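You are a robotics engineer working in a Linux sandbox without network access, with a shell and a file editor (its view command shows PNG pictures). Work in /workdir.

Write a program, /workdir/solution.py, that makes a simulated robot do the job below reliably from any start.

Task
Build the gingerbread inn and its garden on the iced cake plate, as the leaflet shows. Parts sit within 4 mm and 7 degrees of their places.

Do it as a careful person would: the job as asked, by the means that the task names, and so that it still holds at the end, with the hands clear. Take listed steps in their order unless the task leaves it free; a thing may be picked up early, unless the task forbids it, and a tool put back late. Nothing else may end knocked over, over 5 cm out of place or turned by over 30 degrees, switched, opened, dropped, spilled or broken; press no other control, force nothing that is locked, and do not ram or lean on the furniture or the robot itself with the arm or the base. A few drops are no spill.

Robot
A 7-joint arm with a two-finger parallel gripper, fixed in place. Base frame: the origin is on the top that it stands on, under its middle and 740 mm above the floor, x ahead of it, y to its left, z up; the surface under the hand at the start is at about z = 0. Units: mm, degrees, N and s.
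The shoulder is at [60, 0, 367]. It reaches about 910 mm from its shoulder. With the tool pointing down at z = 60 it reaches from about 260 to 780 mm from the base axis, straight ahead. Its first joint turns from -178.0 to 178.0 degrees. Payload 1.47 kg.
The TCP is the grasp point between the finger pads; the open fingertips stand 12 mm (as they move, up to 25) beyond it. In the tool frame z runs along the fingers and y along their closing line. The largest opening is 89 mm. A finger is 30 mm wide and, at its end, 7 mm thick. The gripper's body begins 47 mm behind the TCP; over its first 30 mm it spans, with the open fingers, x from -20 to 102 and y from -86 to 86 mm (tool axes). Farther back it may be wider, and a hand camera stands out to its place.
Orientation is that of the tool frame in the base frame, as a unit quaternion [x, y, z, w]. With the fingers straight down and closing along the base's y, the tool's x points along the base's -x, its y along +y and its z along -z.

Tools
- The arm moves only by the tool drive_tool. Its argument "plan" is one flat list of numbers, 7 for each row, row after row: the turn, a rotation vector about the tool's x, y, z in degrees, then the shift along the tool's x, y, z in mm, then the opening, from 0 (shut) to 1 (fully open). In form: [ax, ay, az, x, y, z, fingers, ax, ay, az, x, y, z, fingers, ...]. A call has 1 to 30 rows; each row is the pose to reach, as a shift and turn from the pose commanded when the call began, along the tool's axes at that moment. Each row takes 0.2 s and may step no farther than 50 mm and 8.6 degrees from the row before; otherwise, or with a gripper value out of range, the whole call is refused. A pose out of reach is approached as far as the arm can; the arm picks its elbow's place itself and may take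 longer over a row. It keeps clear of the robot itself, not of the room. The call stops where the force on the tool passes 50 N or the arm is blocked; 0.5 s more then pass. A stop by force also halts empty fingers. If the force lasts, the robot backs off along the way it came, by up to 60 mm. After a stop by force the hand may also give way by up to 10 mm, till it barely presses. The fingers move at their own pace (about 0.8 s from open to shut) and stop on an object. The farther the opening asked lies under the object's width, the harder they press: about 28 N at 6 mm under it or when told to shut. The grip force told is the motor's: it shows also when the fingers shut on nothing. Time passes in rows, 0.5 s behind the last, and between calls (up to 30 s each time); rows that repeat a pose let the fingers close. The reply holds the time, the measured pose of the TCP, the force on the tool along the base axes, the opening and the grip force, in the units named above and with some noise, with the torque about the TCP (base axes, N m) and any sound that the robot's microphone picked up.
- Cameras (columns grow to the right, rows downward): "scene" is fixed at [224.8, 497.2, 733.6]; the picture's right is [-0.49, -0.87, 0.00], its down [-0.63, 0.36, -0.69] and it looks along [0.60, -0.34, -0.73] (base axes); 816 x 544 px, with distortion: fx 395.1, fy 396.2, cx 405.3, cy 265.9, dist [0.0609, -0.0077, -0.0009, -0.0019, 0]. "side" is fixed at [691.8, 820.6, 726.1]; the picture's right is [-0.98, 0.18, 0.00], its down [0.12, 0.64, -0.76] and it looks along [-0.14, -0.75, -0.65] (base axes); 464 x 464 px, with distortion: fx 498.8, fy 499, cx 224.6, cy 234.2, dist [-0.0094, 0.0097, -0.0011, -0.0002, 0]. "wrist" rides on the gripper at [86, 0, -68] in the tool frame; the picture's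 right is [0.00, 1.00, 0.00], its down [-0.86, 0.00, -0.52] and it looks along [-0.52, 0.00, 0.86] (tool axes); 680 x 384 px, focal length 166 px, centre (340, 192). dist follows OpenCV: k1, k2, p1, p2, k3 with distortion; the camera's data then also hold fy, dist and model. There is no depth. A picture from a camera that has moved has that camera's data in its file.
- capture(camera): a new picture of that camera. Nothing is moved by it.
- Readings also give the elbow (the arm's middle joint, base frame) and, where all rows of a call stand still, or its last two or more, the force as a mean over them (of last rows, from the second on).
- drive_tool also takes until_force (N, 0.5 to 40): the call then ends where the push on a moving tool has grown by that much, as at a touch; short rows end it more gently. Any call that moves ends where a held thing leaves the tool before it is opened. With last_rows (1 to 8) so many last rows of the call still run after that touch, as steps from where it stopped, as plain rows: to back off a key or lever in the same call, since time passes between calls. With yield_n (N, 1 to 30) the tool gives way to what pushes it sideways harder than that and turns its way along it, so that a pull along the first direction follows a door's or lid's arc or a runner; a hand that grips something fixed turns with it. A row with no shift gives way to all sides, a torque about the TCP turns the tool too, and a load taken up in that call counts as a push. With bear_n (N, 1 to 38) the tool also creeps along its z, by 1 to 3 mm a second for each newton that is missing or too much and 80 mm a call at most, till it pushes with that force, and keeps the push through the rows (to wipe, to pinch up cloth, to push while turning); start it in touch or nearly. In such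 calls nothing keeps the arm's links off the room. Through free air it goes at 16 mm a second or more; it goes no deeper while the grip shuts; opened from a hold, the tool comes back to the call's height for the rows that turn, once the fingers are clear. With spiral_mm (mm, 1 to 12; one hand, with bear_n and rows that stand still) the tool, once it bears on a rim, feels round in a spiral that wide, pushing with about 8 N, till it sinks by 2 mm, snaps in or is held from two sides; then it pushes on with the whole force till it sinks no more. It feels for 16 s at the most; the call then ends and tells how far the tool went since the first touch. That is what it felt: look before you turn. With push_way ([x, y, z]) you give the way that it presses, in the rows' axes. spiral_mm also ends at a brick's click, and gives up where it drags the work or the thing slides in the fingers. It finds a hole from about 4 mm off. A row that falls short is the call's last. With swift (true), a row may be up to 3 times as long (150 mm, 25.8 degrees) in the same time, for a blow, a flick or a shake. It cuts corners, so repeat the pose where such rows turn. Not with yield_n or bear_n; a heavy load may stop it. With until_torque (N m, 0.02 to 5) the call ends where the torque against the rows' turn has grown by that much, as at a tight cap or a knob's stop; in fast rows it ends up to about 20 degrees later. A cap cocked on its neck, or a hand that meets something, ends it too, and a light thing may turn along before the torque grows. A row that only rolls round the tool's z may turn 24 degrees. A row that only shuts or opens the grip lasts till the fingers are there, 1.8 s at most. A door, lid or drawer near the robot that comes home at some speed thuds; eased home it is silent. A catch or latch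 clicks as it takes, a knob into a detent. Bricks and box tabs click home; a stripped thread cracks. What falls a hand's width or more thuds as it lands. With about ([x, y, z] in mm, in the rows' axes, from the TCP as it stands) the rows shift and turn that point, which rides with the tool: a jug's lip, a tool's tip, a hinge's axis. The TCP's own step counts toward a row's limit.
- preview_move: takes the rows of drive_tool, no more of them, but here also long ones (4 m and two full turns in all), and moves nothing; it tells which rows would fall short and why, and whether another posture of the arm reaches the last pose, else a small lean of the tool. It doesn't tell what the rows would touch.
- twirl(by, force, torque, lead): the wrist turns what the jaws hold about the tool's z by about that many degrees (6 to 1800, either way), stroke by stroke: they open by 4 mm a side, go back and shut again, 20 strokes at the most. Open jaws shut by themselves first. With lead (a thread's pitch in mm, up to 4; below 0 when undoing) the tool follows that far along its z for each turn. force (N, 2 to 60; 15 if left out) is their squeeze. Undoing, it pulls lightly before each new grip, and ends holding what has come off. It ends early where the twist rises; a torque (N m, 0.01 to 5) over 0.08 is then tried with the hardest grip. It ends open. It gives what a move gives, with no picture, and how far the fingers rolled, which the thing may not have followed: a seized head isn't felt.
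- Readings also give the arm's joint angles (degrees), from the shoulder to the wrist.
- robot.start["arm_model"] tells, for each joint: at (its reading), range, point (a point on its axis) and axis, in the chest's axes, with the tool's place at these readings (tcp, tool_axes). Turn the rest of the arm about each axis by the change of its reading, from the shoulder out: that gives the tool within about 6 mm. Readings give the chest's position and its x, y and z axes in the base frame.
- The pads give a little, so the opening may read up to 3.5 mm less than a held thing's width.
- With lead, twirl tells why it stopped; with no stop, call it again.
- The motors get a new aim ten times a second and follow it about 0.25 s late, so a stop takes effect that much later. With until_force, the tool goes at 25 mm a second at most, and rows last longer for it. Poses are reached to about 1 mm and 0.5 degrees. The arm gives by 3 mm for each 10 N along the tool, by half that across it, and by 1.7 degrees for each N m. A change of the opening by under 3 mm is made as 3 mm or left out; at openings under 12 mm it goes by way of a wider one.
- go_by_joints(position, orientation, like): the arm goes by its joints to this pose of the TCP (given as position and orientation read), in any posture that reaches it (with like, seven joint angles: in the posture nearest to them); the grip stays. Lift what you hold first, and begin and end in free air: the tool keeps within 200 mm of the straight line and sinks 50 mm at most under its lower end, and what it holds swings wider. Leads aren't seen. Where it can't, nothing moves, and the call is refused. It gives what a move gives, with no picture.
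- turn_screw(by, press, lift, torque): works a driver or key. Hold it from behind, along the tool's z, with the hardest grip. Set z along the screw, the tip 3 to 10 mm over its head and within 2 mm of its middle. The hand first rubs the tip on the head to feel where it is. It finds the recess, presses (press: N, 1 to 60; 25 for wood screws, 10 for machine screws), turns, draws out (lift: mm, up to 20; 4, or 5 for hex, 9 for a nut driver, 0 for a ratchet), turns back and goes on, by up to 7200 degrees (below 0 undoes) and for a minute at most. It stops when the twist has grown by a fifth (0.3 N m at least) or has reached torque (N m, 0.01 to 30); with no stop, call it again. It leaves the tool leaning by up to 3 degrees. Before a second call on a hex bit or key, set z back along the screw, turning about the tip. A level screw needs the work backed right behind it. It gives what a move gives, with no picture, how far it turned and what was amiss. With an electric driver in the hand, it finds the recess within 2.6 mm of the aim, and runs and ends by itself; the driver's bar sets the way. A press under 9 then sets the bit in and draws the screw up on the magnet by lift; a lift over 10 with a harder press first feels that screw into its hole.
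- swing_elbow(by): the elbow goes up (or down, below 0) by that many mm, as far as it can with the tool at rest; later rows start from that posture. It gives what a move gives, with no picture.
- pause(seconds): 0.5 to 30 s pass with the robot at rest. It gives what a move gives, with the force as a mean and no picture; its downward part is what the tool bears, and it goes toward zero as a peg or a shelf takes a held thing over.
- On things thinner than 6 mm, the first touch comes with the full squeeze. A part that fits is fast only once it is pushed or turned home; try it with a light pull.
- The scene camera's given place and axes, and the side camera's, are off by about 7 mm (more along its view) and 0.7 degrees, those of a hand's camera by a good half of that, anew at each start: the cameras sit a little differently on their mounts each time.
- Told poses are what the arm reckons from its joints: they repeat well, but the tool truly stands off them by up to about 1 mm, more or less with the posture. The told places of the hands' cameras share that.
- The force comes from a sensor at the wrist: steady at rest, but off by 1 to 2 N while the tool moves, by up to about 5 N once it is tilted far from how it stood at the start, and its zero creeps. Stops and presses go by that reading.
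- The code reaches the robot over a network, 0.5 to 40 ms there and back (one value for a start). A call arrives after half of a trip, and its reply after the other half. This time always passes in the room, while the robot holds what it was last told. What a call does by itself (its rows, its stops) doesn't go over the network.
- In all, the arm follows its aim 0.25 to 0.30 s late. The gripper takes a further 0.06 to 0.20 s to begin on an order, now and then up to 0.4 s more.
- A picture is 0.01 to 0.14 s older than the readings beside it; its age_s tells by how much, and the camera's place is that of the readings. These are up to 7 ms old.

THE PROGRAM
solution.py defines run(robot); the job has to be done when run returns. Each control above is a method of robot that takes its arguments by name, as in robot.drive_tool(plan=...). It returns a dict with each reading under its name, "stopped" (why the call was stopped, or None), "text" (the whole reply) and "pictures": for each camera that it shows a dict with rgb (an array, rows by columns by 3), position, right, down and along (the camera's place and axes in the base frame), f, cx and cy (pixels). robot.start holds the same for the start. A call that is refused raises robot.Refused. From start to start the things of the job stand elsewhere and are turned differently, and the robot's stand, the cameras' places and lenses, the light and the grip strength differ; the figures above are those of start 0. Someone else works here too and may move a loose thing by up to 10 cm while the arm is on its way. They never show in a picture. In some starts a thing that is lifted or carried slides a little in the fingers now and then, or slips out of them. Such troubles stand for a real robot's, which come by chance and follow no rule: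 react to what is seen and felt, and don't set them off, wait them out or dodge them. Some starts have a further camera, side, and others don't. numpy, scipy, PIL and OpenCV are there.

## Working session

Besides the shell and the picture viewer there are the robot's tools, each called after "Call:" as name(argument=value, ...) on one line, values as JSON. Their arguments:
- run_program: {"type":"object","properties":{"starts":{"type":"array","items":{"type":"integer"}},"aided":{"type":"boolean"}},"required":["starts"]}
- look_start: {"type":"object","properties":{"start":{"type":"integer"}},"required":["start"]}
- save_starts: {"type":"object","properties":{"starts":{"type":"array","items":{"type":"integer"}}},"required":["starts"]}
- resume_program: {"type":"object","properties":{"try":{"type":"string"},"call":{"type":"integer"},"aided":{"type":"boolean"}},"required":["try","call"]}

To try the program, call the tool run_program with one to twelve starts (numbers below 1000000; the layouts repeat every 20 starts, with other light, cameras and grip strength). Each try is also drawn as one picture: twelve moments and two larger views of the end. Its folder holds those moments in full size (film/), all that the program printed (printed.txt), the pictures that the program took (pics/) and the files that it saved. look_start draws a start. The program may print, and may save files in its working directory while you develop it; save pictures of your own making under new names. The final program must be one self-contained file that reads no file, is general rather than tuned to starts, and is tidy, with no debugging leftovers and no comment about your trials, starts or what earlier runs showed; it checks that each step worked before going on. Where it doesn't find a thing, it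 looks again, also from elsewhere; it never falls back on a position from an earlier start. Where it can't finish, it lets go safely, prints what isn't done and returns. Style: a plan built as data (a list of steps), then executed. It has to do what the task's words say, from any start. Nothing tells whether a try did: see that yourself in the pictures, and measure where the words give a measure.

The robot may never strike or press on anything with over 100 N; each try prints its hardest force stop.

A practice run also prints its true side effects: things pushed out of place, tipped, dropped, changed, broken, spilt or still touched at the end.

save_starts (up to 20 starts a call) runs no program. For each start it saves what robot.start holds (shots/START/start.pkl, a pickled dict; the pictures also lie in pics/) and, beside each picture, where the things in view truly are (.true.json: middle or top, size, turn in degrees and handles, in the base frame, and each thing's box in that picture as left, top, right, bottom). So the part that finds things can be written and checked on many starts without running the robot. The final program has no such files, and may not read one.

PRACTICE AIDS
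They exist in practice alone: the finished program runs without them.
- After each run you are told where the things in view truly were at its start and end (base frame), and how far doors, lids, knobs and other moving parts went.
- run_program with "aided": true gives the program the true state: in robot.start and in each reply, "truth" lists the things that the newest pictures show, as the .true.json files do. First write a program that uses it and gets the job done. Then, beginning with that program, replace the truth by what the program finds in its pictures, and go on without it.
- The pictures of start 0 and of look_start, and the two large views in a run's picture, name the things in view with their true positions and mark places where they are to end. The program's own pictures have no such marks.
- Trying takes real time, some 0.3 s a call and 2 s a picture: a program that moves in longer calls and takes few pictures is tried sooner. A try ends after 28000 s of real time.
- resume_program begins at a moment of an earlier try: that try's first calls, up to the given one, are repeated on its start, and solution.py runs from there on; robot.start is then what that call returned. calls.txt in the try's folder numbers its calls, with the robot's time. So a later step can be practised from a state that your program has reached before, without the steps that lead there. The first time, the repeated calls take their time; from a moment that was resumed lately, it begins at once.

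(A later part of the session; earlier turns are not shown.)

```bash
cd /workdir && cat src/d_plan.py src/d_seek.py
```

```text
# ---------------------------------------------------------------- reach, room and grips

SHOULDER = np.array([60.0, 0.0, 367.0])
ARM_SPAN, ARM_FOLDED, WRIST_BACK, WRIST_SIDE = 648.8, 122.0, 246.8, 76.0
DOWN = turn("y", 180)

# How much of a part the pads must cover, and how much is enough, in square mm.
PAD_AREAS = {"gumdrop": (35, 70), "stick": (90, 200), "ridge": (45, 60), "split fir": (180, 400),
             "pointed fir": (85, 300), "sign": (250, 700), "fence": (260, 530)}


@functools.cache
def cloud(shape):
    """Points strewn over a solid's surface."""
    step = 3.0 if np.ptp(shape.points, axis=0).max() < 200 else 8.0
    points = [np.linspace(shape.points[a], shape.points[b], 2 + int(norm(shape.points[a] - shape.points[b]) / step))
              for a, b in shape.edges[:, :2]]
    for face, n in zip(shape.faces, shape.normals):
        corners = shape.points[face]
        u = np.cross(n, np.eye(3)[np.argmin(abs(n))])
        axes = np.array([u, np.cross(n, u)]) / norm(u)
        flat = (corners - corners[0]) @ axes.T / step
        low = np.floor(flat.min(0))
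        if np.ptp(flat, axis=0).min() > 2.5:
            mask = np.zeros((np.ceil(flat.max(0)) - low + 1).astype(int)[::-1], np.uint8)
            cv2.fillPoly(mask, [np.rint((flat - low) * 16).astype(np.int32)], 1, cv2.LINE_8, 4)
            inner = np.argwhere(cv2.erode(mask, np.ones((3, 3)), borderValue=0))[:, ::-1]
            points.append(corners[0] + (inner + low) * step @ axes)
    return thinned(np.vstack(points), 1.5)


def thinned(points, step):
    return points[np.unique(np.rint(points / step), axis=0, return_index=True)[1]]


def clouds(bodies):
    return np.vstack([apply(b.pose, cloud(b.shape)) for b in bodies if b.name != "table"])


def room_left(tool, boxes, points, most):
    """By how much boxes in the tool frame keep more than their due room from the points (below 0: too near)."""
    p = tool[:3, :3].T.astype(np.float32) @ points - (tool[:3, 3] @ tool[:3, :3]).astype(np.float32)[:, None]
    low, high, due = boxes[:, 0:6:2, None], boxes[:, 1:6:2, None], boxes[:, 6]
    reach = (due + most)[:, None, None]
    outer = np.float32(low - reach), np.float32(high + reach)
    p = p.compress(((p > outer[0].min(0)) & (p < outer[1].max(0))).all(0), 1)
    which, close = np.nonzero(((p > outer[0]) & (p < outer[1])).all(1))
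    gaps = np.maximum(low[which, :, 0] - p.T[close], p.T[close] - high[which, :, 0])
    return (norm(np.maximum(gaps, 0), axis=1) + np.minimum(gaps.max(1), 0) - due[which]).min(initial=most)


def nearby(points, tool, radius=330.0):
    """The points round a pose, as columns."""
    return np.ascontiguousarray(points[norm(points - tool[:3, 3], axis=1) < radius].T, np.float32)


def outward(position, axis):
    """The way from the shoulder to the wrist: its part along the tool's axis and its part across."""
    way = position - WRIST_BACK * axis - SHOULDER
    along = (way * axis).sum(-1)
    return along, way - along[..., None] * axis


def stretch_left(tool):
    along, across = outward(tool[..., :3, 3], tool[..., :3, 2])
    return ARM_SPAN - np.hypot(along, norm(across, axis=-1) - WRIST_SIDE)


def reach_left(tool):
    """How far a pose, or each of a stack, lies inside the arm's reach."""
    across = outward(tool[..., :3, 3], tool[..., :3, 2])[1]
    radius = norm((tool[..., :3, 3] - SHOULDER)[..., :2], axis=-1)
    stretch = stretch_left(tool)
    return np.min([stretch, ARM_SPAN - ARM_FOLDED - stretch, norm(across, axis=-1) - 120, radius - 150], 0)


def roll_of(tool):
    """The last joint's angle with the elbow up: 0 where the camera is on the far side."""
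    across = outward(tool[..., :3, 3], tool[..., :3, 2])[1]
    return np.degrees(np.arctan2(-(across * tool[..., :3, 1]).sum(-1), (across * tool[..., :3, 0]).sum(-1)))


def posed(position, axis, roll):
    axis = axis / norm(axis)
    across = outward(position, axis)[1]
    T = shift(*position)
    T[:3, :3] = np.c_[across, np.cross(axis, across), axis * norm(across)] / norm(across)
    return T @ turn("z", roll)


def straight(A, B):
    """Poses from A to B, close together, on the straight way that never takes the last joint through its limit."""
    (mm, degrees), rolls = apart(A, B), (roll_of(A), roll_of(B))
    count = 2 + int(max(mm / 20, degrees / 7, np.ptp(rolls) / 7))
    return [posed(T[:3, 3], T[:3, 2], roll) for T, roll in zip(np.linspace(A, B, count), np.linspace(*rolls, count))]


def within(tool, spare):
    """The pose drawn in toward the shoulder, or pushed out, as far as the arm needs."""
    way = (tool[:3, 3] - SHOULDER) * (1, 1, 0)
    for _ in range(150):
        if reach_left(tool) >= spare:
            break
        tool = shift(*(-2 if stretch_left(tool) < spare else 2) * way / norm(way)) @ tool
    return tool


def strain(tools):
    """A cost for a row of poses near the arm's limits; infinite beyond them."""
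    spare, roll = reach_left(tools).min(0), abs(roll_of(tools)).max(0)
    cost = np.maximum(0, 30 - spare) ** 2 / 40 + np.maximum(0, roll - 115) ** 2 / 100
    steep = tools[0, ..., 2, 2]
    return np.where((spare < 4) | (roll > 155) | (steep > -0.35), np.inf, cost + 60 * np.maximum(0, steep + 0.7))


def silhouette(kind):
    """The part as the finger pads meet it: points 1.5 mm apart in its x and z."""
    outline = OUTLINES.get(kind) or {"gumdrop": mirrored([(9, 0), (9, 12)]), "stick": mirrored([(4.5, 0), (4.5, 60)]),
                                     "ridge": mirrored([(57, -1.5), (57, 1.5)])}[kind]
    outline = np.array(outline, np.float32)
    grid = np.array([(x, z) for x in np.arange(-89.25, 90, 1.5) for z in np.arange(-0.75, 125, 1.5)])
    return grid[[cv2.pointPolygonTest(outline, (float(x), float(z)), False) > 0 for x, z in grid]]


def grip_at(kind, x, z, lean, flip):
    """The tool in the part's frame, with the middle of the fingertips at x, z."""
    return shift(x, 0, z) @ turn("y", lean) @ turn("z", 180 * flip) @ DOWN @ shift(0, 0, -fingertip(WIDTHS[kind]))


@functools.cache
def grips(kind):
    """Ways to hold a part by its faces: their costs and the tool's poses in the part's frame."""
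    flesh = silhouette(kind)
    middle, half, top = flesh.mean(0), flesh[:, 0].max(), flesh[:, 1].max()
    least, enough = PAD_AREAS.get(kind, (300, 800))
    xs = {"gumdrop": np.arange(-9, 10, 3), "stick": np.arange(-9, 10, 3), "pointed fir": np.arange(-24, 25, 3)}
    zs = {"gumdrop": np.arange(6.5, 14, 1.0), "ridge": np.arange(-4, 4, 1.0), "pointed fir": np.arange(53.5, 85, 1.5)}
    xs, zs = xs.get(kind, np.arange(-60, 61, 6)), zs.get(kind, np.arange(top - 36, top - 6, 3.0))
    costs, poses = [], []
    for lean in range(-60, 61, 6):
        s, c = np.sin(np.radians(lean)), np.cos(np.radians(lean))
        for x, z in itertools.product(xs[abs(xs) < half + 6], zs):
            across, depth = ((flesh - (x, z)) @ [[c, s], [-s, c]]).T
            touched = (abs(across) < 14.5) & (depth > 1) & (depth < 36)
            area = touched.sum() * 2.25
            if area < least or (depth[abs(across) < 22] > 44).any():
                continue
            cost = (abs(lean) / 4 + (lean / 16) ** 2 + abs(flesh[touched, 0].mean() - middle[0]) / 4
                    + abs(across[touched].mean()) / 3 + 25 * max(0, 1 - area / enough) + 4 * max(0, area / enough - 1.25))
            if kind == "ridge":
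                cost += 0.7 * (15 * abs(s) - z)
            for flip in (0,) if kind in ROUND else (0, 1):
                costs.append(cost)
                poses.append(grip_at(kind, x, z, lean, flip))
    return np.array(costs), np.array(poses)


def spins(kind):
    """Turns after which a part looks the same."""
    return np.array([turn("z", a) for a in range(0, 360, 15 if kind in ROUND else 180)])


def raised(T, by):
    return shift(0, 0, by) @ T


def drawn_out(tool, by):
    """The tool moved as steeply up as it can go without pushing a pad against what is between them."""
    closing = tool[..., :3, 1]
    way = UP - closing * closing[..., 2:]
    moved = tool.copy()
    moved[..., :3, 3] += by * way / np.maximum(norm(way, axis=-1, keepdims=True), 1e-6)
    return moved


def backed(T, by):
    return T @ shift(0, 0, -by)


def let_go_at(kind, place, grip, second):
    """Where a part is when the fingers open. A roof is let go with its top a little lifted, the second one
    by the finger's thickness; the long stick is let go just over its groove."""
    if kind == "roof" and tilt(place) > 10:
        inner = -4.0 * np.sign(place[2, 1])
        return place @ shift(0, inner, 0) @ turn("x", np.sign(inner) * (9.5 if second else 2.0)) @ shift(0, -inner, 0)
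    if kind == "ridge":
        tip = fingertip(WIDTHS[kind])
        lowest = (place @ grip @ [(-15, 15), (0, 0), (tip, tip), (1, 1)])[..., 2, :].min(-1)
        return place + (place[2, 3] + 2.0 - lowest)[..., None, None] * (shift(0, 0, 1) - np.eye(4))
    return place


def openings(kind):
    """The fingers' opening for going over a part, and for letting go of it."""
    return WIDTHS[kind] + 14, WIDTHS[kind] + (5 if kind == "roof" else 7)


Grip = collections.namedtuple("Grip", "cost source place tool")


def choose_grip(kind, source, place, points, second=False):
    """The best grip that takes a part from source to place, or None. Source and place come back turned as
    that grip needs them. The hand keeps off the points."""
    costs, tools = grips(kind)
    sources, places = source @ spins(kind), place @ spins(kind)
    picks = sources[:, None] @ tools
    drops = np.array([let_go_at(kind, T, tools, second) @ tools for T in places])
    picks = np.array([picks, drawn_out(picks, 25), drawn_out(picks, 70)])
    drops = np.array([drops, raised(drops, 25), raised(drops, 70), backed(drops, 30)])
    pick_strain, drop_strain = strain(picks), strain(drops)
    wide, ajar = (hand_boxes(opening, WIDTHS[kind]) for opening in openings(kind))
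    before, after = nearby(points, source, 400), nearby(points, place, 400)

    def cheapest(strains, poses, limit, boxes, points):
        chosen = (limit, None)
        for spin in np.argsort(strains):
            if strains[spin] >= chosen[0]:
                break
            room = 3.0
            for T in poses[:, spin]:
                room = room_left(T, boxes, points, room) if room >= 0 else room
            if room >= 0 and strains[spin] + 3 - room < chosen[0]:
                chosen = (strains[spin] + 3 - room, spin)
        return chosen

    best, limit = None, np.inf
    least = costs + pick_strain.min(0) + drop_strain.min(0)
    for n in np.argsort(least):
        if least[n] >= limit - 0.5:
            break
        drop_cost, drop = cheapest(drop_strain[:, n], drops[:, :, n], limit - costs[n] - pick_strain[:, n].min(), ajar, after)
        if drop is None:
            continue
        pick_cost, pick = cheapest(pick_strain[:, n], picks[:, :, n], limit - costs[n] - drop_cost, wide, before)
        if pick is not None:
            limit = costs[n] + pick_cost + drop_cost
            best = Grip(limit, sources[pick], places[drop], tools[n])
    return best


def surroundings(board):
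    """Points for the table round the board, for where the leaflet may stand, and for the robot's own stand."""
    table = np.mgrid[-470:470:8, -290:130:8, 0:1].reshape(3, -1).T
    x, z = np.mgrid[-330:380:12, 0:272:10].reshape(2, -1)
    stand = np.mgrid[-120:190:12, -150:151:12, 100:101].reshape(3, -1).T
    return np.vstack([apply(board, table[(abs(table[:, 0]) > 390) | (table[:, 1] < -210)]),
                      apply(board, np.c_[x, 130 + 0.577 * z, z]), stand])


# ---------------------------------------------------------------- finding a part that has gone astray


def likeness(tint, stuff):
    """1 where a tint is the stuff's, falling to 0. Light changes how rich a colour is more than its hue."""
    colour = PALETTE[STUFFS.index(stuff)]
    rich = norm(colour[:2])
    a, b = colour[:2] / rich
    axes = np.array([(a, b, 0), (-b, a, 0), (0, 0, 1)]).T / (0.07 + 0.17 * rich, 0.06 + 0.05 * rich, 0.15)
    return np.exp(-0.5 * (((tint - colour) @ axes) ** 2).sum(-1))


def expected_and_seen(view, bodies):
    """For each pixel the body and the stuff expected there, 1 / depth, and its tint without the colour cast."""
    shown = bodies + view.hand
    label, near = view.draw(shown)
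    stuffs = np.array([STUFFS.index(b.stuff) for b in shown] + [STUFFS.index("other")])[label]
    tint = tints(cv2.GaussianBlur(view.rgb, (0, 0), 0.6))
    neutral = np.isin(stuffs, [STUFFS.index("board"), STUFFS.index("icing")])
    if neutral.sum() > 500:
        tint -= np.median(tint[neutral] - PALETTE[stuffs[neutral]], 0)
    return label, stuffs, near, tint


def presence(views, bodies):
    """For each part that the views should show well: how much of it has its colour (1 is all)."""
    sums = collections.defaultdict(lambda: np.zeros(2))
    for view in views:
        label, _, _, tint = expected_and_seen(view, bodies)
        for number, body in enumerate(bodies):
            if isinstance(body, Part) and norm(body.pose[:3, 3] - view.pose[:3, 3]) < 280:
                stuff, share = ("stripe", 0.08) if body.stuff == "mint" else (body.stuff, 1.0)
                alike = likeness(tint[label == number], stuff) > 0.05
                sums[body] += alike.sum() / share, len(alike)
    return {part: alike / count for part, (alike, count) in sums.items() if count > 100}


@functools.cache
def skin(shape, count):
    """Points spread evenly over a solid, each with its normal as long as the area that it stands for."""
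    rng, points, normals = np.random.default_rng(0), [], []
    areas = np.array([np.cross(p, np.roll(p, -1, 0)).sum(0) / 2 for p in (shape.points[f] for f in shape.faces)])
    for face, area in zip(shape.faces, areas):
        corners = shape.points[face]
        u = (corners[1] - corners[0]) / norm(corners[1] - corners[0])
        axes = np.array([u, np.cross(area, u) / norm(area)])
        flat = np.float32((corners - corners[0]) @ axes.T)
        wanted = max(1, round(count * norm(area) / norm(areas, axis=1).sum()))
        spots = flat.min(0) + np.ptp(flat, axis=0) * ((rng.random(2) + np.outer(range(20 * wanted), (0.7549, 0.5698))) % 1)
        spots = spots[[cv2.pointPolygonTest(flat, tuple(spot), False) >= 0 for spot in spots]][:wanted]
        points.append(corners[0] + spots @ axes)
        normals += [area / wanted] * len(spots)
    return np.float32(np.vstack(points)), np.float32(normals)


class Traces:
    """How much each pixel of a view speaks for a part, rather than for what would show there without it."""

    def __init__(self, view, part, bodies):
        self.view, self.shape = view, part.shape
        _, stuffs, self.near, tint = expected_and_seen(view, [b for b in bodies if b is not part])

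        def looks_like(stuff):
            if stuff == "other":
                return 0.4
            return np.maximum(likeness(tint, stuff), 0.25 * likeness(tint, TRIMS.get(stuff, stuff)))

        behind = np.max([looks_like(STUFFS[n]) * cv2.dilate(np.uint8(stuffs == n), np.ones((3, 3)))
                         for n in np.unique(stuffs)], 0)
        odds = (looks_like(part.stuff) + 0.03) / (behind + 0.03)
        self.image = cv2.GaussianBlur(np.float32(np.log(odds) / 3), (0, 0), 0.8)

    def at(self, seen):
        """The image's values at points in the camera's frame; 0 where they are hidden."""
        uv = self.view.pixels(seen)
        shows = self.view.inside(uv) & (lookup(self.near, uv) * (seen[..., 2] - 2) < 1) & (seen[..., 2] > 30)
        return shows * lookup(self.image, uv)

    def total(self, poses, count):
        """For a stack of poses, the sum of the image over what would show of the part."""
        points, normals = skin(self.shape, count)
        T = np.float32(inv(self.view.pose) @ poses)
        turns, shifts = T[:, :3, :3], T[:, :3, 3]
        seen = (turns.reshape(-1, 3) @ points.T).reshape(len(T), 3, -1).transpose(0, 2, 1) + shifts[:, None]
        facing = -np.einsum("ni,nij->nj", shifts, turns) @ normals.T - (points * normals).sum(1)
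        return (np.maximum(facing, 0) / np.maximum(norm(seen, axis=-1), 30) ** 3 * self.at(seen)).sum(1)


def jiggled(poses, middle, turns, shifts):
    """Poses turned about the part's middle and shifted, along the base's axes."""
    moved = poses.copy()
    moved[:, :3, :3] = Rotation.from_rotvec(turns, degrees=True).as_matrix() @ poses[:, :3, :3]
    moved[:, :3, 3] += (poses - moved)[:, :3, :3] @ middle + shifts
    return moved


def ground_under(points, board):
    """The height of the table, the board or the plate under each point."""
    x, y = np.moveaxis(apply(inv(board), points)[..., :2], -1, 0)
    return np.select([(abs(x) < 157) & (abs(y) < 109), (abs(x) < 387) & (y > -207) & (y < 117)], [ICING_TOP, BOARD_TOP], 0)


def right_way_up(part):
    """The part's pose; where it looks the same turned over, the most upright of those poses."""
    turns = {"ridge": range(0, 360, 2), "stick": (0, 180), "roof": (0, 180)}.get(part.kind, (0,))
    return min((part.pose @ shift(*part.middle) @ turn("x", a) @ shift(*-part.middle) for a in turns), key=tilt)


def locate(views, part, bodies, board, rng):
    """The pose, standing or lying anyhow, at which the part best accounts for the views; None if they don't show it."""
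    traces = [Traces(view, part, bodies) for view in views]
    grid = apply(board, np.mgrid[-440:440:5, -260:170:5, 4:170:5].reshape(3, -1).T)
    odds = np.maximum(sum(t.at(apply(inv(t.view.pose), grid)) for t in traces) - 1.1, 0) ** 2
    if not odds.any():
        return None
    size = np.ptp(part.shape.points, axis=0).max()

    def scores(poses, count):
        corners = part.shape.points @ poses[:, :3, :3].transpose(0, 2, 1) + poses[:, None, :3, 3]
        sunk = np.maximum((ground_under(corners, board) - corners[..., 2]).max(1) - 0.5, 0)
        score = sum(t.total(poses, count) for t in traces)
        return score - 0.03 * sunk * abs(score)

    def climb(poses, freedom):
        for rounds, kept, tries, step, count in ((8, 120, 14, 0.14, 150), (14, 30, 24, 0.07, 300),
                                                 (20, 8, 40, 0.04, 600), (12, 2, 60, 0.015, 1500)):
            poses = poses[np.argsort(-scores(poses, count))[:kept]]
            for _ in range(rounds):
                moves = rng.normal(size=(kept * tries, 6)) * rng.random((kept * tries, 1)) * freedom * step
                moves[::tries] = 0
                poses = jiggled(np.repeat(poses, tries, 0), part.middle, moves[:, :3] * 170, moves[:, 3:] * (size / 2 + 15))
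                poses = poses[np.arange(kept) * tries + scores(poses, count).reshape(kept, tries).argmax(1)]
        return max(zip(scores(poses, count), poses), key=lambda pair: pair[0])

    spots = grid[rng.choice(len(grid), 6000, p=odds / odds.sum())]
    upright = np.tile(np.eye(4), (len(spots), 1, 1))
    anyhow = jiggled(upright, part.middle, Rotation.random(len(spots), rng).as_rotvec(degrees=True), spots - part.middle)
    upright = jiggled(upright, part.middle, rng.random((len(spots), 1)) * 180 * UP, spots * (1, 1, 0) + part.home[2, 3] * UP)
    free, standing = climb(np.vstack([anyhow, upright[:2000]]), 1), climb(upright[:1000], (0, 0, 1, 1, 1, 0))
    return standing[1] if standing[0] > 0.95 * free[0] else free[1]
```

```bash
cd /workdir && cat src/e_arm.py
```

```text
# ---------------------------------------------------------------- the arm


class Linkage:
    """Foresees the arm's postures: for each small step of the tool, the joints turn as little as they can."""

    def __init__(self, start):
        model, chest = start["arm_model"], shift(*start["chest position"])
        self.at, self.limits = np.array(model["at"]), np.transpose(model["range"])
        self.points, self.axes = apply(chest, model["point"]), np.array(model["axis"])
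        self.tool = chest @ shift(*model["tcp"])
        self.tool[:3, :3] = np.transpose(model["tool_axes"])

    def toward(self, joints, goal):
        """The joints after one step toward the goal."""
        T, axes, points = np.eye(4), [], []
        for axis, point, angle in zip(self.axes, self.points, joints - self.at):
            axes.append(T[:3, :3] @ axis)
            points.append(apply(T, point))
            T = T @ from_six(np.r_[axis * angle, point]) @ shift(*-point)
        T = T @ self.tool
        J = np.c_[axes, np.cross(axes, T[:3, 3] - points) / 300].T
        miss = np.r_[cv2.Rodrigues(goal[:3, :3] @ T[:3, :3].T)[0].ravel(), (goal - T)[:3, 3] / 300]
        step = np.degrees(J.T @ np.linalg.solve(J @ J.T + 1e-4 * np.eye(6), miss))
        return joints + step / max(1, abs(step).max() / 20)

    def twist(self, joints, poses):
        """A cost for going through the poses: for joints near their limits or racing, and for ending with the
        elbow aside or the wrist turned over."""
        path = [joints]
        for T in poses:
            path.append(self.toward(self.toward(path[-1], T), T))
        play = np.minimum(path - self.limits[0], self.limits[1] - path).min()
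        race = abs(np.diff(path, axis=0)).max()
        return (max(0, 10 - play) ** 2 / 10 + max(0, race - 13) ** 2 / 20
                + (path[-1][2] / 20) ** 2 + max(0, abs(path[-1][4]) - 70) ** 2 / 100)


class Arm:
    """Moves and readings. Rows are reckoned from aim: where the tool stands, on average, for the pose last
    commanded. That takes out the arm's sag without chasing its scatter."""

    def __init__(self, robot):
        self.robot, self.hand, self.mount = robot, Frame(np.eye(4)), Frame(MOUNT)
        self.linkage, self.opening = Linkage(robot.start), OPEN
        self.read(robot.start)
        self.aim = self.tool

    def read(self, reply):
        self.hand.local = shift(*reply["position"])
        self.hand.local[:3, :3] = Rotation.from_quat(reply["orientation"]).as_matrix()
        self.width, self.squeeze = reply["grip_width"], reply["gripper_force"]
        self.joints = np.array(reply["joint angles"], float)
        self.stopped = reply["stopped"] or ("out of reach" if "out of reach" in reply["text"] else None)

    @property
    def tool(self):
        return self.hand.local

    def over(self, goal):
        return self.tool[2, 3] - goal[2, 3]

    def drive(self, poses, **guard):
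        """One row for each pose. True if the arm got through them."""
        for first in range(0, len(poses), 30):
            part = poses[first:first + 30]
            rows = [np.r_[to_six(inv(self.aim) @ T), self.opening / OPEN] for T in part]
            self.read(self.robot.drive_tool(plan=np.ravel(rows).tolist(), **guard))
            trust = 1.0 if self.stopped else 0.4 if apart(self.aim, part[-1])[0] < 100 else 0.7
            self.aim = blend(part[-1], self.tool, trust)
            if self.stopped:
                return False
        return True

    def follow(self, legs, pace=36.0, rest=2, **guard):
        """Goes through each leg's poses at up to pace mm a row, gently at the legs' ends."""
        rows, last = [], self.aim
        for leg in legs:
            poses = [last] + list(leg)
            lengths = np.r_[0, np.cumsum([max(mm / pace, degrees / 7.0, 1e-6) for mm, degrees in map(apart, poses, poses[1:])])]
            steps = np.ones(max(1, int(np.ceil(lengths[-1] + (pace > 10)))))
            steps[[0, -1]] = 0.5 if pace > 10 else 1
            for at in np.cumsum(steps) / steps.sum() * lengths[-1]:
                n = min(np.searchsorted(lengths, at) - 1, len(poses) - 2)
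                rows.append(blend(poses[n], poses[n + 1], (at - lengths[n]) / (lengths[n + 1] - lengths[n])))
            last = poses[-1]
        return self.drive(rows + [last] * rest, **guard)

    def move(self, goal, **how):
        return self.follow([[goal]], **how)

    def feel(self, goal, force, pace=2.0):
        """Creeps to the goal and stops at a touch. True if it got there."""
        return self.move(goal, pace=pace, rest=1, until_force=force)

    def settle(self):
        """Bears lightly down and gives way sideways, so that a chamfer can guide what the hand holds."""
        for rows, give in ((8, {}), (10, {"yield_n": 1})):
            self.drive([self.aim] * rows, bear_n=3, push_way=(-self.aim[2, :3]).tolist(), **give)
            self.aim = self.tool

    def fingers(self, opening):
        self.opening = opening
        return self.drive([self.aim] * 3)

    def pinch(self, width):
        """A light hold on a brittle thing. The jaws press hard once they are told a millimetre under its width,
        so they are told less than that, and close anew till they come to rest with a small squeeze."""
        for _ in range(14):
            self.opening = width - 0.75
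            self.drive([self.aim])
            if self.squeeze > 2.3:
                break
            self.opening = width + 6
            self.drive([self.aim])

    def look(self, camera="wrist"):
        picture = self.robot.capture(camera=camera)["pictures"][camera]
        if camera != "wrist":
            return View(picture)
        view = View(picture, self.mount, self.width)
        self.hand.local = view.carrier.local
        return view
```

```bash
cd /workdir && cat src/f_job.py
```

```text
# ---------------------------------------------------------------- the job

# How far a frame may be off in a fit: turns about x, y, z in degrees, then shifts along them in mm.
ROUGH = (1e-3, 1e-3, 3.0, 25.0, 25.0, 1e-3)
FLAT = (0.02, 0.02, 3.0, 25.0, 25.0, 0.3)
LEVEL = (0.12, 0.12, 0.6, 2.0, 2.0, 0.7)
ARM_ERROR = (0.06, 0.06, 0.06, 0.5, 0.5, 0.5)
MOUNT_ERROR = (0.5, 0.5, 0.5, 4.0, 4.0, 6.0)
STANDING = (0.1, 0.01, 2.0, 3.0, 2.0, 0.01)
LEANING = (0.5, 0.5, 0.5, 0.7, 0.7, 0.7)
ANYHOW = (6.0, 6.0, 6.0, 4.0, 4.0, 4.0)
PLACED = (2.0, 2.0, 2.0, 2.0, 2.0, 2.0)

# The views of the plate at the start: height, roll and lean of the hand.
RING = ((150, -120, 0), (150, -60, 20), (130, 0, 0), (150, 60, 20), (150, 120, 0))

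# How high over its place a part first meets its seat, and how much lower it may hang if it has slid.
ENTRY = {"wall": 9, "gable": 62, "roof": 14, "ridge": 6, "split fir": 9, "pointed fir": 77, "gumdrop": 6,
         "sign": 9, "fence": 9, "stick": 14}
SLIDE = 22.0

# Where a part that stops on its seat's rim is tried next: a sunflower of offsets in mm.
HUNT = [shift(*(0.45 + 0.3 * np.sqrt(n)) * turn("z", 137.5 * n)[:3, 0]) for n in range(1, 41)]

# A step is given up when the same thing has gone wrong this often.
REPEATS = 6

Step = collections.namedtuple("Step", "number kind stuff place")


def takes(step, part):
    return (step.kind, step.stuff) == (part.kind, part.stuff)


class Trouble(Exception):
    """A move or a check that went wrong."""


class Builder:
    """Keeps a model of the board, the plate and the parts, corrects it from pictures, and does the steps."""

    def __init__(self, robot):
        self.arm, self.mishaps = Arm(robot), (Trouble, robot.Refused)
        self.board, self.plate = Frame(np.eye(4)), Frame(np.eye(4))
        self.fixtures = board_solids(self.board) + plate_solids(self.plate)
        self.parts = kit_parts(self.board)
        self.located = False
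        self.busy, self.held, self.way_out = None, None, None
        self.astray, self.missed = {}, set()
        self.rng = np.random.default_rng(0)

    def expect(self, worked, otherwise):
        if not worked:
            raise Trouble(otherwise)

    def bodies(self):
        return self.fixtures + [p for p in self.parts if p not in self.astray]

    def obstacles(self, but=None):
        solids = [b for b in self.fixtures + self.parts if b is not but]
        return np.vstack([clouds(solids), surroundings(self.board.pose)])

    def stands(self, part):
        return tilt(part.pose) < 2 and abs(part.pose[2, 3] - part.home[2, 3]) < 1

    # -- moving

    def padded_hand(self, margin):
        boxes = hand_boxes(max(self.arm.opening, self.arm.width))
        if self.held:
            points = self.held.shape.points
            corners = apply(self.held.local, np.vstack([points, points - SLIDE * UP]))
            boxes = np.vstack([boxes, np.r_[np.c_[corners.min(0), corners.max(0)].ravel(), 0]])
        boxes[:, 6] += margin
        return boxes

    def hop(self, start, goal, boxes, points):
        """The legs of the lowest free way from one pose to another: up, across and down."""
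        for height in min(start[2, 3], goal[2, 3]) + np.arange(0, 400, 20):
            way = [within(T, 6) for T in straight(*(raised(T, max(0, height - T[2, 3])) for T in (start, goal)))]
            if all(room_left(T, boxes, nearby(points, T), 1.0) >= 0 for T in way):
                return [straight(start, way[0]), way, straight(way[-1], goal)]
        raise Trouble("there is no free way")

    def waypoint(self, near):
        """Some pose in the free air over the work. An empty hand may lean there."""
        bearing, reach, height, roll, side, lean = self.rng.uniform((-30, 400, -40, -110, -90, -40), (30, 600, 20, 110, 90, 75))
        ahead = turn("z", heading(near - SHOULDER) + bearing)
        axis = ahead @ turn("z", side) @ turn("y", 0 if self.held else -max(lean, 0)) @ DOWN
        return within(posed(SHOULDER + apply(ahead, (reach, 0, height)), axis[:3, 2], roll), 30)

    def travel(self, goal):
        """Takes the hand and what it holds to the goal, over whatever stands between. The way decides how the
        joints end up, so it makes a detour where the direct way would twist the arm."""
        self.come_out()
        arm, routes = self.arm, []
        boxes, points = self.padded_hand(12), thinned(self.obstacles(self.held), 7.0)
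        for count in [0] + [1] * 12 + [2] * 30:
            stops = [arm.tool] + [self.waypoint((arm.tool + goal)[:3, 3] / 2) for _ in range(count)] + [goal]
            legs = [leg for A, B in zip(stops, stops[1:]) for leg in self.hop(A, B, boxes, points)]
            routes.append((arm.linkage.twist(arm.joints, sum(legs, [])) + 1.5 * count, legs))
            if min(cost for cost, _ in routes) < 3 + len(routes) ** 2 / 12:
                break
        self.expect(arm.follow(min(routes, key=lambda route: route[0])[1]), "the move was cut short")

    def come_out(self):
        """Takes the hand gently back out from between the parts."""
        goal, self.way_out = self.way_out, None
        if goal is not None:
            free = self.arm.move(within(goal, 1), pace=9)
            self.expect(not self.held or self.holds(self.held), "the part has left the fingers")
            self.expect(free, "the hand didn't come up freely")

    # -- looking

    def find_work(self):
        """Finds board and plate: from the first pictures, or else from a sweep high over the table."""
        arm = self.arm
        views = [View(p, arm.mount if name == "wrist" else None) for name, p in arm.robot.start["pictures"].items()]
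        for bearing in (None, 0, 50, 0, -50):
            if bearing is not None:
                self.come_out()
                high = within(raised(arm.aim, 430 - arm.aim[2, 3]), 20)
                arm.follow([[high], straight(high, posed(apply(turn("z", bearing), (500, 0, 430)), -UP, 0))])
                views = [arm.look(), arm.look("scene")]
            score, pose = find_board(views)
            self.located = score > 0.3 and self.survey(pose)
            if self.located:
                return
        raise Trouble("the board with the plate wasn't found")

    def survey(self, pose):
        """Finds board and plate near a pose, and how the hand camera truly sits, from a ring of views."""
        arm = self.arm
        self.board.local = self.plate.local = pose

        def view_from(height, roll, lean):
            T = self.plate.pose @ shift(0, -30, height) @ turn("x", lean)
            return self.view_from(posed(T[:3, 3], -T[:3, 2], roll))

        views = [view_from(260, 0, 0)]
        adjust(views, self.bodies(), {self.board: ROUGH, self.plate: ROUGH}, (16, 10, 5))
        views += [view_from(*where) for where in RING]
        loose = {self.plate: FLAT, arm.mount: MOUNT_ERROR, **{view.carrier: ARM_ERROR for view in views}}
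        found, expected = adjust(views, self.bodies(), loose, (16, 8, 4, 2, 2))[self.plate]
        adjust(views, self.bodies(), {self.board: ROUGH}, (12, 6, 3, 2))
        return found > max(300, 0.7 * expected)

    def view_from(self, goal):
        """A picture from the goal, or from as little above it as leaves room."""
        self.come_out()
        if not self.held:
            self.arm.opening = OPEN
        boxes, points = self.padded_hand(14), thinned(self.obstacles(self.held), 7.0)
        while room_left(within(goal, 15), boxes, nearby(points, goal), 1.0) < 0:
            goal = raised(goal, 10)
        self.travel(within(goal, 15))
        return self.arm.look()

    def look_round(self, spot, height):
        rolls = np.array([100, 0, -100]) * (1 if roll_of(self.arm.tool) > 0 else -1) + self.rng.uniform(-15, 15)
        return [self.view_from(posed(np.r_[spot[:2], height], -UP, roll)) for roll in rolls]

    def recognise(self, part, views):
        """Puts the part where the views show it. False if they don't."""
        bodies = self.bodies() + [part]
        for _ in range(2):
            pose = locate(views, part, bodies, self.board.pose, self.rng)
            if pose is None:
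                break
            part.put(pose, self.board)
            found, expected = adjust(views, bodies, {part: STANDING if self.stands(part) else ANYHOW}, (6, 4, 3, 2, 2))[part]
            if found > max(20, 0.62 * expected):
                part.put(right_way_up(part), self.board)
                return True
        part.local = part.home
        return False

    def search(self, part):
        """Looks for a part where it was last known, then over the whole board, and has a close look at it."""
        spots = apply(self.board.pose, [(x, y, 0) for x in (-270, 0, 270) for y in (-130, 50)])
        last = self.astray[part]
        for spot in [last] + sorted(spots, key=lambda s: norm(s - last)):
            if self.recognise(part, self.look_round(spot, 185)):
                corners = apply(part.pose, part.shape.points)
                if self.recognise(part, self.look_round(apply(part.pose, part.middle), corners[:, 2].max() + 45)):
                    del self.astray[part]
                    return True
        return False

    def doubt(self, part):
        """Notes that a part isn't where the model has it."""
        self.astray[part] = apply(part.pose, part.middle)
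        part.put(part.pose if part.parent is self.plate else self.board.pose @ part.home, self.board)

    def fit_plate(self):
        found, expected = adjust([self.arm.look()], self.bodies(), {self.plate: LEVEL}, (5, 2, 2))[self.plate]
        self.located = found > 0.5 * expected
        self.expect(self.located, "the plate isn't where it was")

    def sits(self, part, place, views):
        """Whether the views show the part at its place; the model then has it there."""
        was = part.local, part.parent
        part.local, part.parent = place, self.plate
        share = presence(views, self.bodies()).get(part, 1.0)
        found, expected = adjust(views, self.bodies(), {self.plate: LEVEL, part: PLACED}, (5, 3, 2))[part]
        mm, degrees = apart(part.local @ shift(*part.middle), place @ shift(*part.middle))
        part.local = place
        if share > 0.3 and found >= 0.35 * expected - 3 and mm < 5 and degrees < 6:
            return True
        part.local, part.parent = was
        return False

    # -- handling a part

    def choose(self, step, later):
        """The part for this step and its grip; of two like parts, the one that leaves the other a good grip."""
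        def best(part, place, second):
            return choose_grip(part.kind, part.pose, self.plate.pose @ place, self.obstacles(part), second)

        like = [p for p in self.parts if takes(step, p)]
        free = [p for p in like if p.parent is self.board]
        later = [s for s in later if takes(s, like[0])]
        options = []
        for part in free:
            grip = None if part in self.astray else best(part, step.place, len(free) < len(like))
            rest = [best(p, s.place, True) for p, s in zip([p for p in free if p is not part], later)]
            if grip:
                options.append((grip.cost + sum(g.cost if g else 100 for g in rest), part, grip))
        self.expect(options, "no grip reaches both the part and its place")
        return min(options, key=lambda option: option[0])[1:]

    def holds(self, part):
        return abs(self.arm.width - part.width + 1) < 2.8 and self.arm.squeeze > 0.6

    def pick(self, part, grip):
        arm, spin, wide = self.arm, inv(part.pose) @ grip.source, openings(part.kind)[0]
        goal = grip.source @ grip.tool
        way = (drawn_out(goal, 1) - goal)[:3, 3]
        tips = apply(goal, [(x, 0, fingertip(wide)) for x in (-15, 15)])
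        depth = min(60, (apply(part.pose, part.shape.points) @ way).max() - (tips @ way).min())
        self.come_out()
        arm.opening = 50.0 if self.stands(part) else wide
        self.travel(within(drawn_out(goal, depth + 25), 3))

        views = [arm.look()]
        found, expected = adjust(views, self.bodies(), {part: STANDING if self.stands(part) else LEANING}, (6, 3, 2))[part]
        shares = presence(views, self.bodies())
        gone = [p for p, share in shares.items() if share < 0.25 and p.parent is self.board and p is not part]
        if found < 0.45 * expected or shares.get(part, 1) < 0.3:
            gone.append(part)
        for p in gone:
            self.doubt(p)
        self.expect(not gone, "a part isn't where it was")
        self.expect(apart(part.pose @ spin, grip.source)[0] < 5, "the part isn't quite where it was")

        goal = part.pose @ spin @ grip.tool
        arm.opening, self.way_out = wide, drawn_out(goal, max(depth + 6, 35))
        self.expect(arm.move(drawn_out(goal, depth + 6)) and arm.feel(goal, 5, pace=4), "the fingers met something")
        if part.stuff == "fir":
            arm.pinch(part.width)
        else:
            arm.fingers(part.width - (3.0 if part.kind == "gumdrop" else 4.5))
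        if not self.holds(part):
            arm.fingers(wide)
            raise Trouble("the fingers didn't close on the part")
        if self.stands(part) and (part.kind == "gumdrop" or apart(part.local, part.home)[0] < 3):
            part.home = part.local
        centred = from_six(to_six(inv(arm.tool) @ goal) * (0, 1, 0, 1, 0, 1))
        part.local, part.parent, self.held = centred @ inv(grip.tool), arm.hand, part
        self.come_out()

    def seat(self, goal, slack, offsets):
        """Lowers the held part by feel. Where it stops on a rim, it tries the offsets round the spot where it has
        come lowest. True once it is within slack of the goal."""
        arm, soft = self.arm, self.held.kind == "gumdrop"
        force, pace = (2.0, 1.0) if soft else (4.0, 2.0)
        least, lowest = np.inf, goal
        for n, offset in enumerate([np.eye(4)] + offsets):
            aim = offset @ lowest
            if n:
                arm.drive([raised(arm.aim, 2.5)] + [raised(aim, arm.over(goal) + 2.5)] * 3)
            arm.feel(aim, force, pace)
            if arm.over(goal) > slack and n == 0 and not soft and self.holds(self.held):
                arm.settle()
            self.expect(self.holds(self.held), "the part has left the fingers")
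            if arm.over(goal) < slack:
                return True
            if arm.over(goal) < least - 0.5:
                least, lowest = arm.over(goal), aim
        return False

    def let_go(self, local, parent, way_out):
        part, self.held = self.held, None
        part.local, part.parent, self.way_out = local, parent, way_out
        self.arm.fingers(openings(part.kind)[1])
        self.come_out()

    def put(self, step, grip):
        arm, part, entry = self.arm, self.held, ENTRY[step.kind]
        place = inv(self.plate.pose) @ grip.place
        second = any(p.kind == part.kind and p.parent is self.plate for p in self.parts)

        def goal():
            return let_go_at(part.kind, self.plate.pose @ place, inv(part.local), second) @ inv(part.local)

        def check(worked):
            self.expect(self.holds(part), "the part has left the fingers")
            self.expect(worked, "the part didn't go home")

        self.travel(within(raised(goal(), entry + SLIDE + 4), 3))
        self.fit_plate()
        self.way_out = raised(goal(), entry + SLIDE + 4)
        check(arm.feel(raised(goal(), entry + 4), 4, pace=5))
        self.fit_plate()
        if part.kind == "roof":
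            check(arm.move(backed(raised(goal(), entry + 3), 3), until_force=4) and arm.feel(raised(backed(goal(), 3), 3), 4))
            arm.feel(backed(goal(), 3), 4)
            arm.feel(goal(), 4, pace=1)
            check(apart(arm.tool, goal())[0] < 4)
        else:
            check(arm.move(raised(goal(), entry + 3), rest=1))
            if entry > 40:
                arm.feel(raised(goal(), entry / 2 + 5), 4, pace=4)
            slack, tries = {"gumdrop": (1.3, 14), "ridge": (4.0, 0), "stick": (2.5, 8)}.get(part.kind, (2.5, 4))
            check(self.seat(goal(), slack, HUNT[:tries]))
        self.let_go(place, self.plate, backed(arm.aim, 45) if part.kind == "roof" else raised(arm.aim, 55))

    def set_back(self):
        """Stands the held part in its holder, where it can be gripped afresh. A part that has slid in the fingers
        stops early, so it is let go where it comes lowest."""
        arm, part, home = self.arm, self.held, self.board.pose @ self.held.home
        points, boxes = nearby(self.obstacles(part), home, 400), hand_boxes(openings(part.kind)[1], part.width)
        goal = min(home @ spins(part.kind) @ inv(part.local), key=lambda T: strain(T[None]) - 100 * room_left(T, boxes, points, 0.0))
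        above = within(raised(goal, 20 + SLIDE), 1)
        self.travel(above)
        self.way_out = above
        self.seat(goal, 5, [T @ T @ T for T in HUNT[:8]] + [np.eye(4)])
        self.let_go(part.home, self.board, raised(arm.aim, 55))

    def stand_up(self, part):
        grip = choose_grip(part.kind, part.pose, self.board.pose @ part.home, self.obstacles(part))
        self.expect(grip, f"the {part.name} lies where the fingers can't take it")
        self.pick(part, grip)
        self.set_back()

    # -- one step

    def regroup(self, step):
        """Makes sure of the work and, after a mishap, empties the hand and finds whatever has gone astray."""
        if self.held and not self.holds(self.held):
            self.doubt(self.held)
            self.held, self.way_out = None, raised(self.arm.aim, 50)
        if not self.located:
            self.find_work()
        if self.held:
            self.set_back()
        for part in list(self.astray):
            if (takes(step, part) or part not in self.missed) and not self.search(part):
                self.missed.add(part)
                self.expect(not takes(step, part), f"the {part.name} is nowhere to be seen")

    def attempt(self, step, later):
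        self.regroup(step)
        for part in self.parts:
            if takes(step, part) and part.parent is self.board and not self.stands(part):
                middle = apply(self.plate.pose @ step.place, part.middle)
                if norm(apply(part.pose, part.middle) - middle) < 5 and self.sits(part, step.place, self.look_round(middle, 0)):
                    return
                self.busy = part
                self.stand_up(part)
        self.busy, grip = self.choose(step, later)
        self.pick(self.busy, grip)
        self.put(step, grip)
        self.expect(self.confirm(self.busy, [self.arm.look()]), "the part doesn't sit at its place")

    def confirm(self, part, views):
        """Whether a part sits where it was put, by the views or else by a closer look."""
        return self.sits(part, part.local, views) or self.sits(part, part.local, self.look_round(part.pose[:3, 3], 0))

    def do(self, step, later):
        """Does a step, starting it anew after each mishap. True if it is done."""
        hindrances = collections.Counter()
        while max(hindrances.values(), default=0) < REPEATS:
            self.busy = None
            try:
                self.attempt(step, later)
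                return True
            except self.mishaps as mishap:
                hindrances[str(mishap)] += 1
                print(f"Step {step.number}, {step.kind}: {mishap}.")
                if self.busy and not self.held and set(self.astray) <= self.missed:
                    self.doubt(self.busy)
        return False

    # -- the end

    def inspect(self):
        """Has a last look at all that stands on the plate, and leaves the hand high over it."""
        views = self.look_round(apply(self.plate.pose, (0, -70, 0)), 200)
        for part in self.parts:
            if part.parent is self.plate and not self.confirm(part, views):
                print(f"Not done: the {part.name} no longer seems to sit at its place.")
        self.view_from(posed(apply(self.plate.pose, (0, -60, 300)), -UP, 0))

    def finish(self):
        try:
            if self.held:
                self.set_back()
            if self.located:
                self.inspect()
        except self.mishaps as mishap:
            print(f"The last check is not done: {mishap}.")


def run(robot):
    plan = [Step(number, kind, stuff, place) for number, kind, stuff, places in LEAFLET for place in places]
    builder = Builder(robot)
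    for n, step in enumerate(plan):
        if not builder.do(step, plan[n + 1:]):
            print("Not done:", ", ".join(f"{s.kind} (step {s.number})" for s in plan[n:]))
            break
    builder.finish()
```

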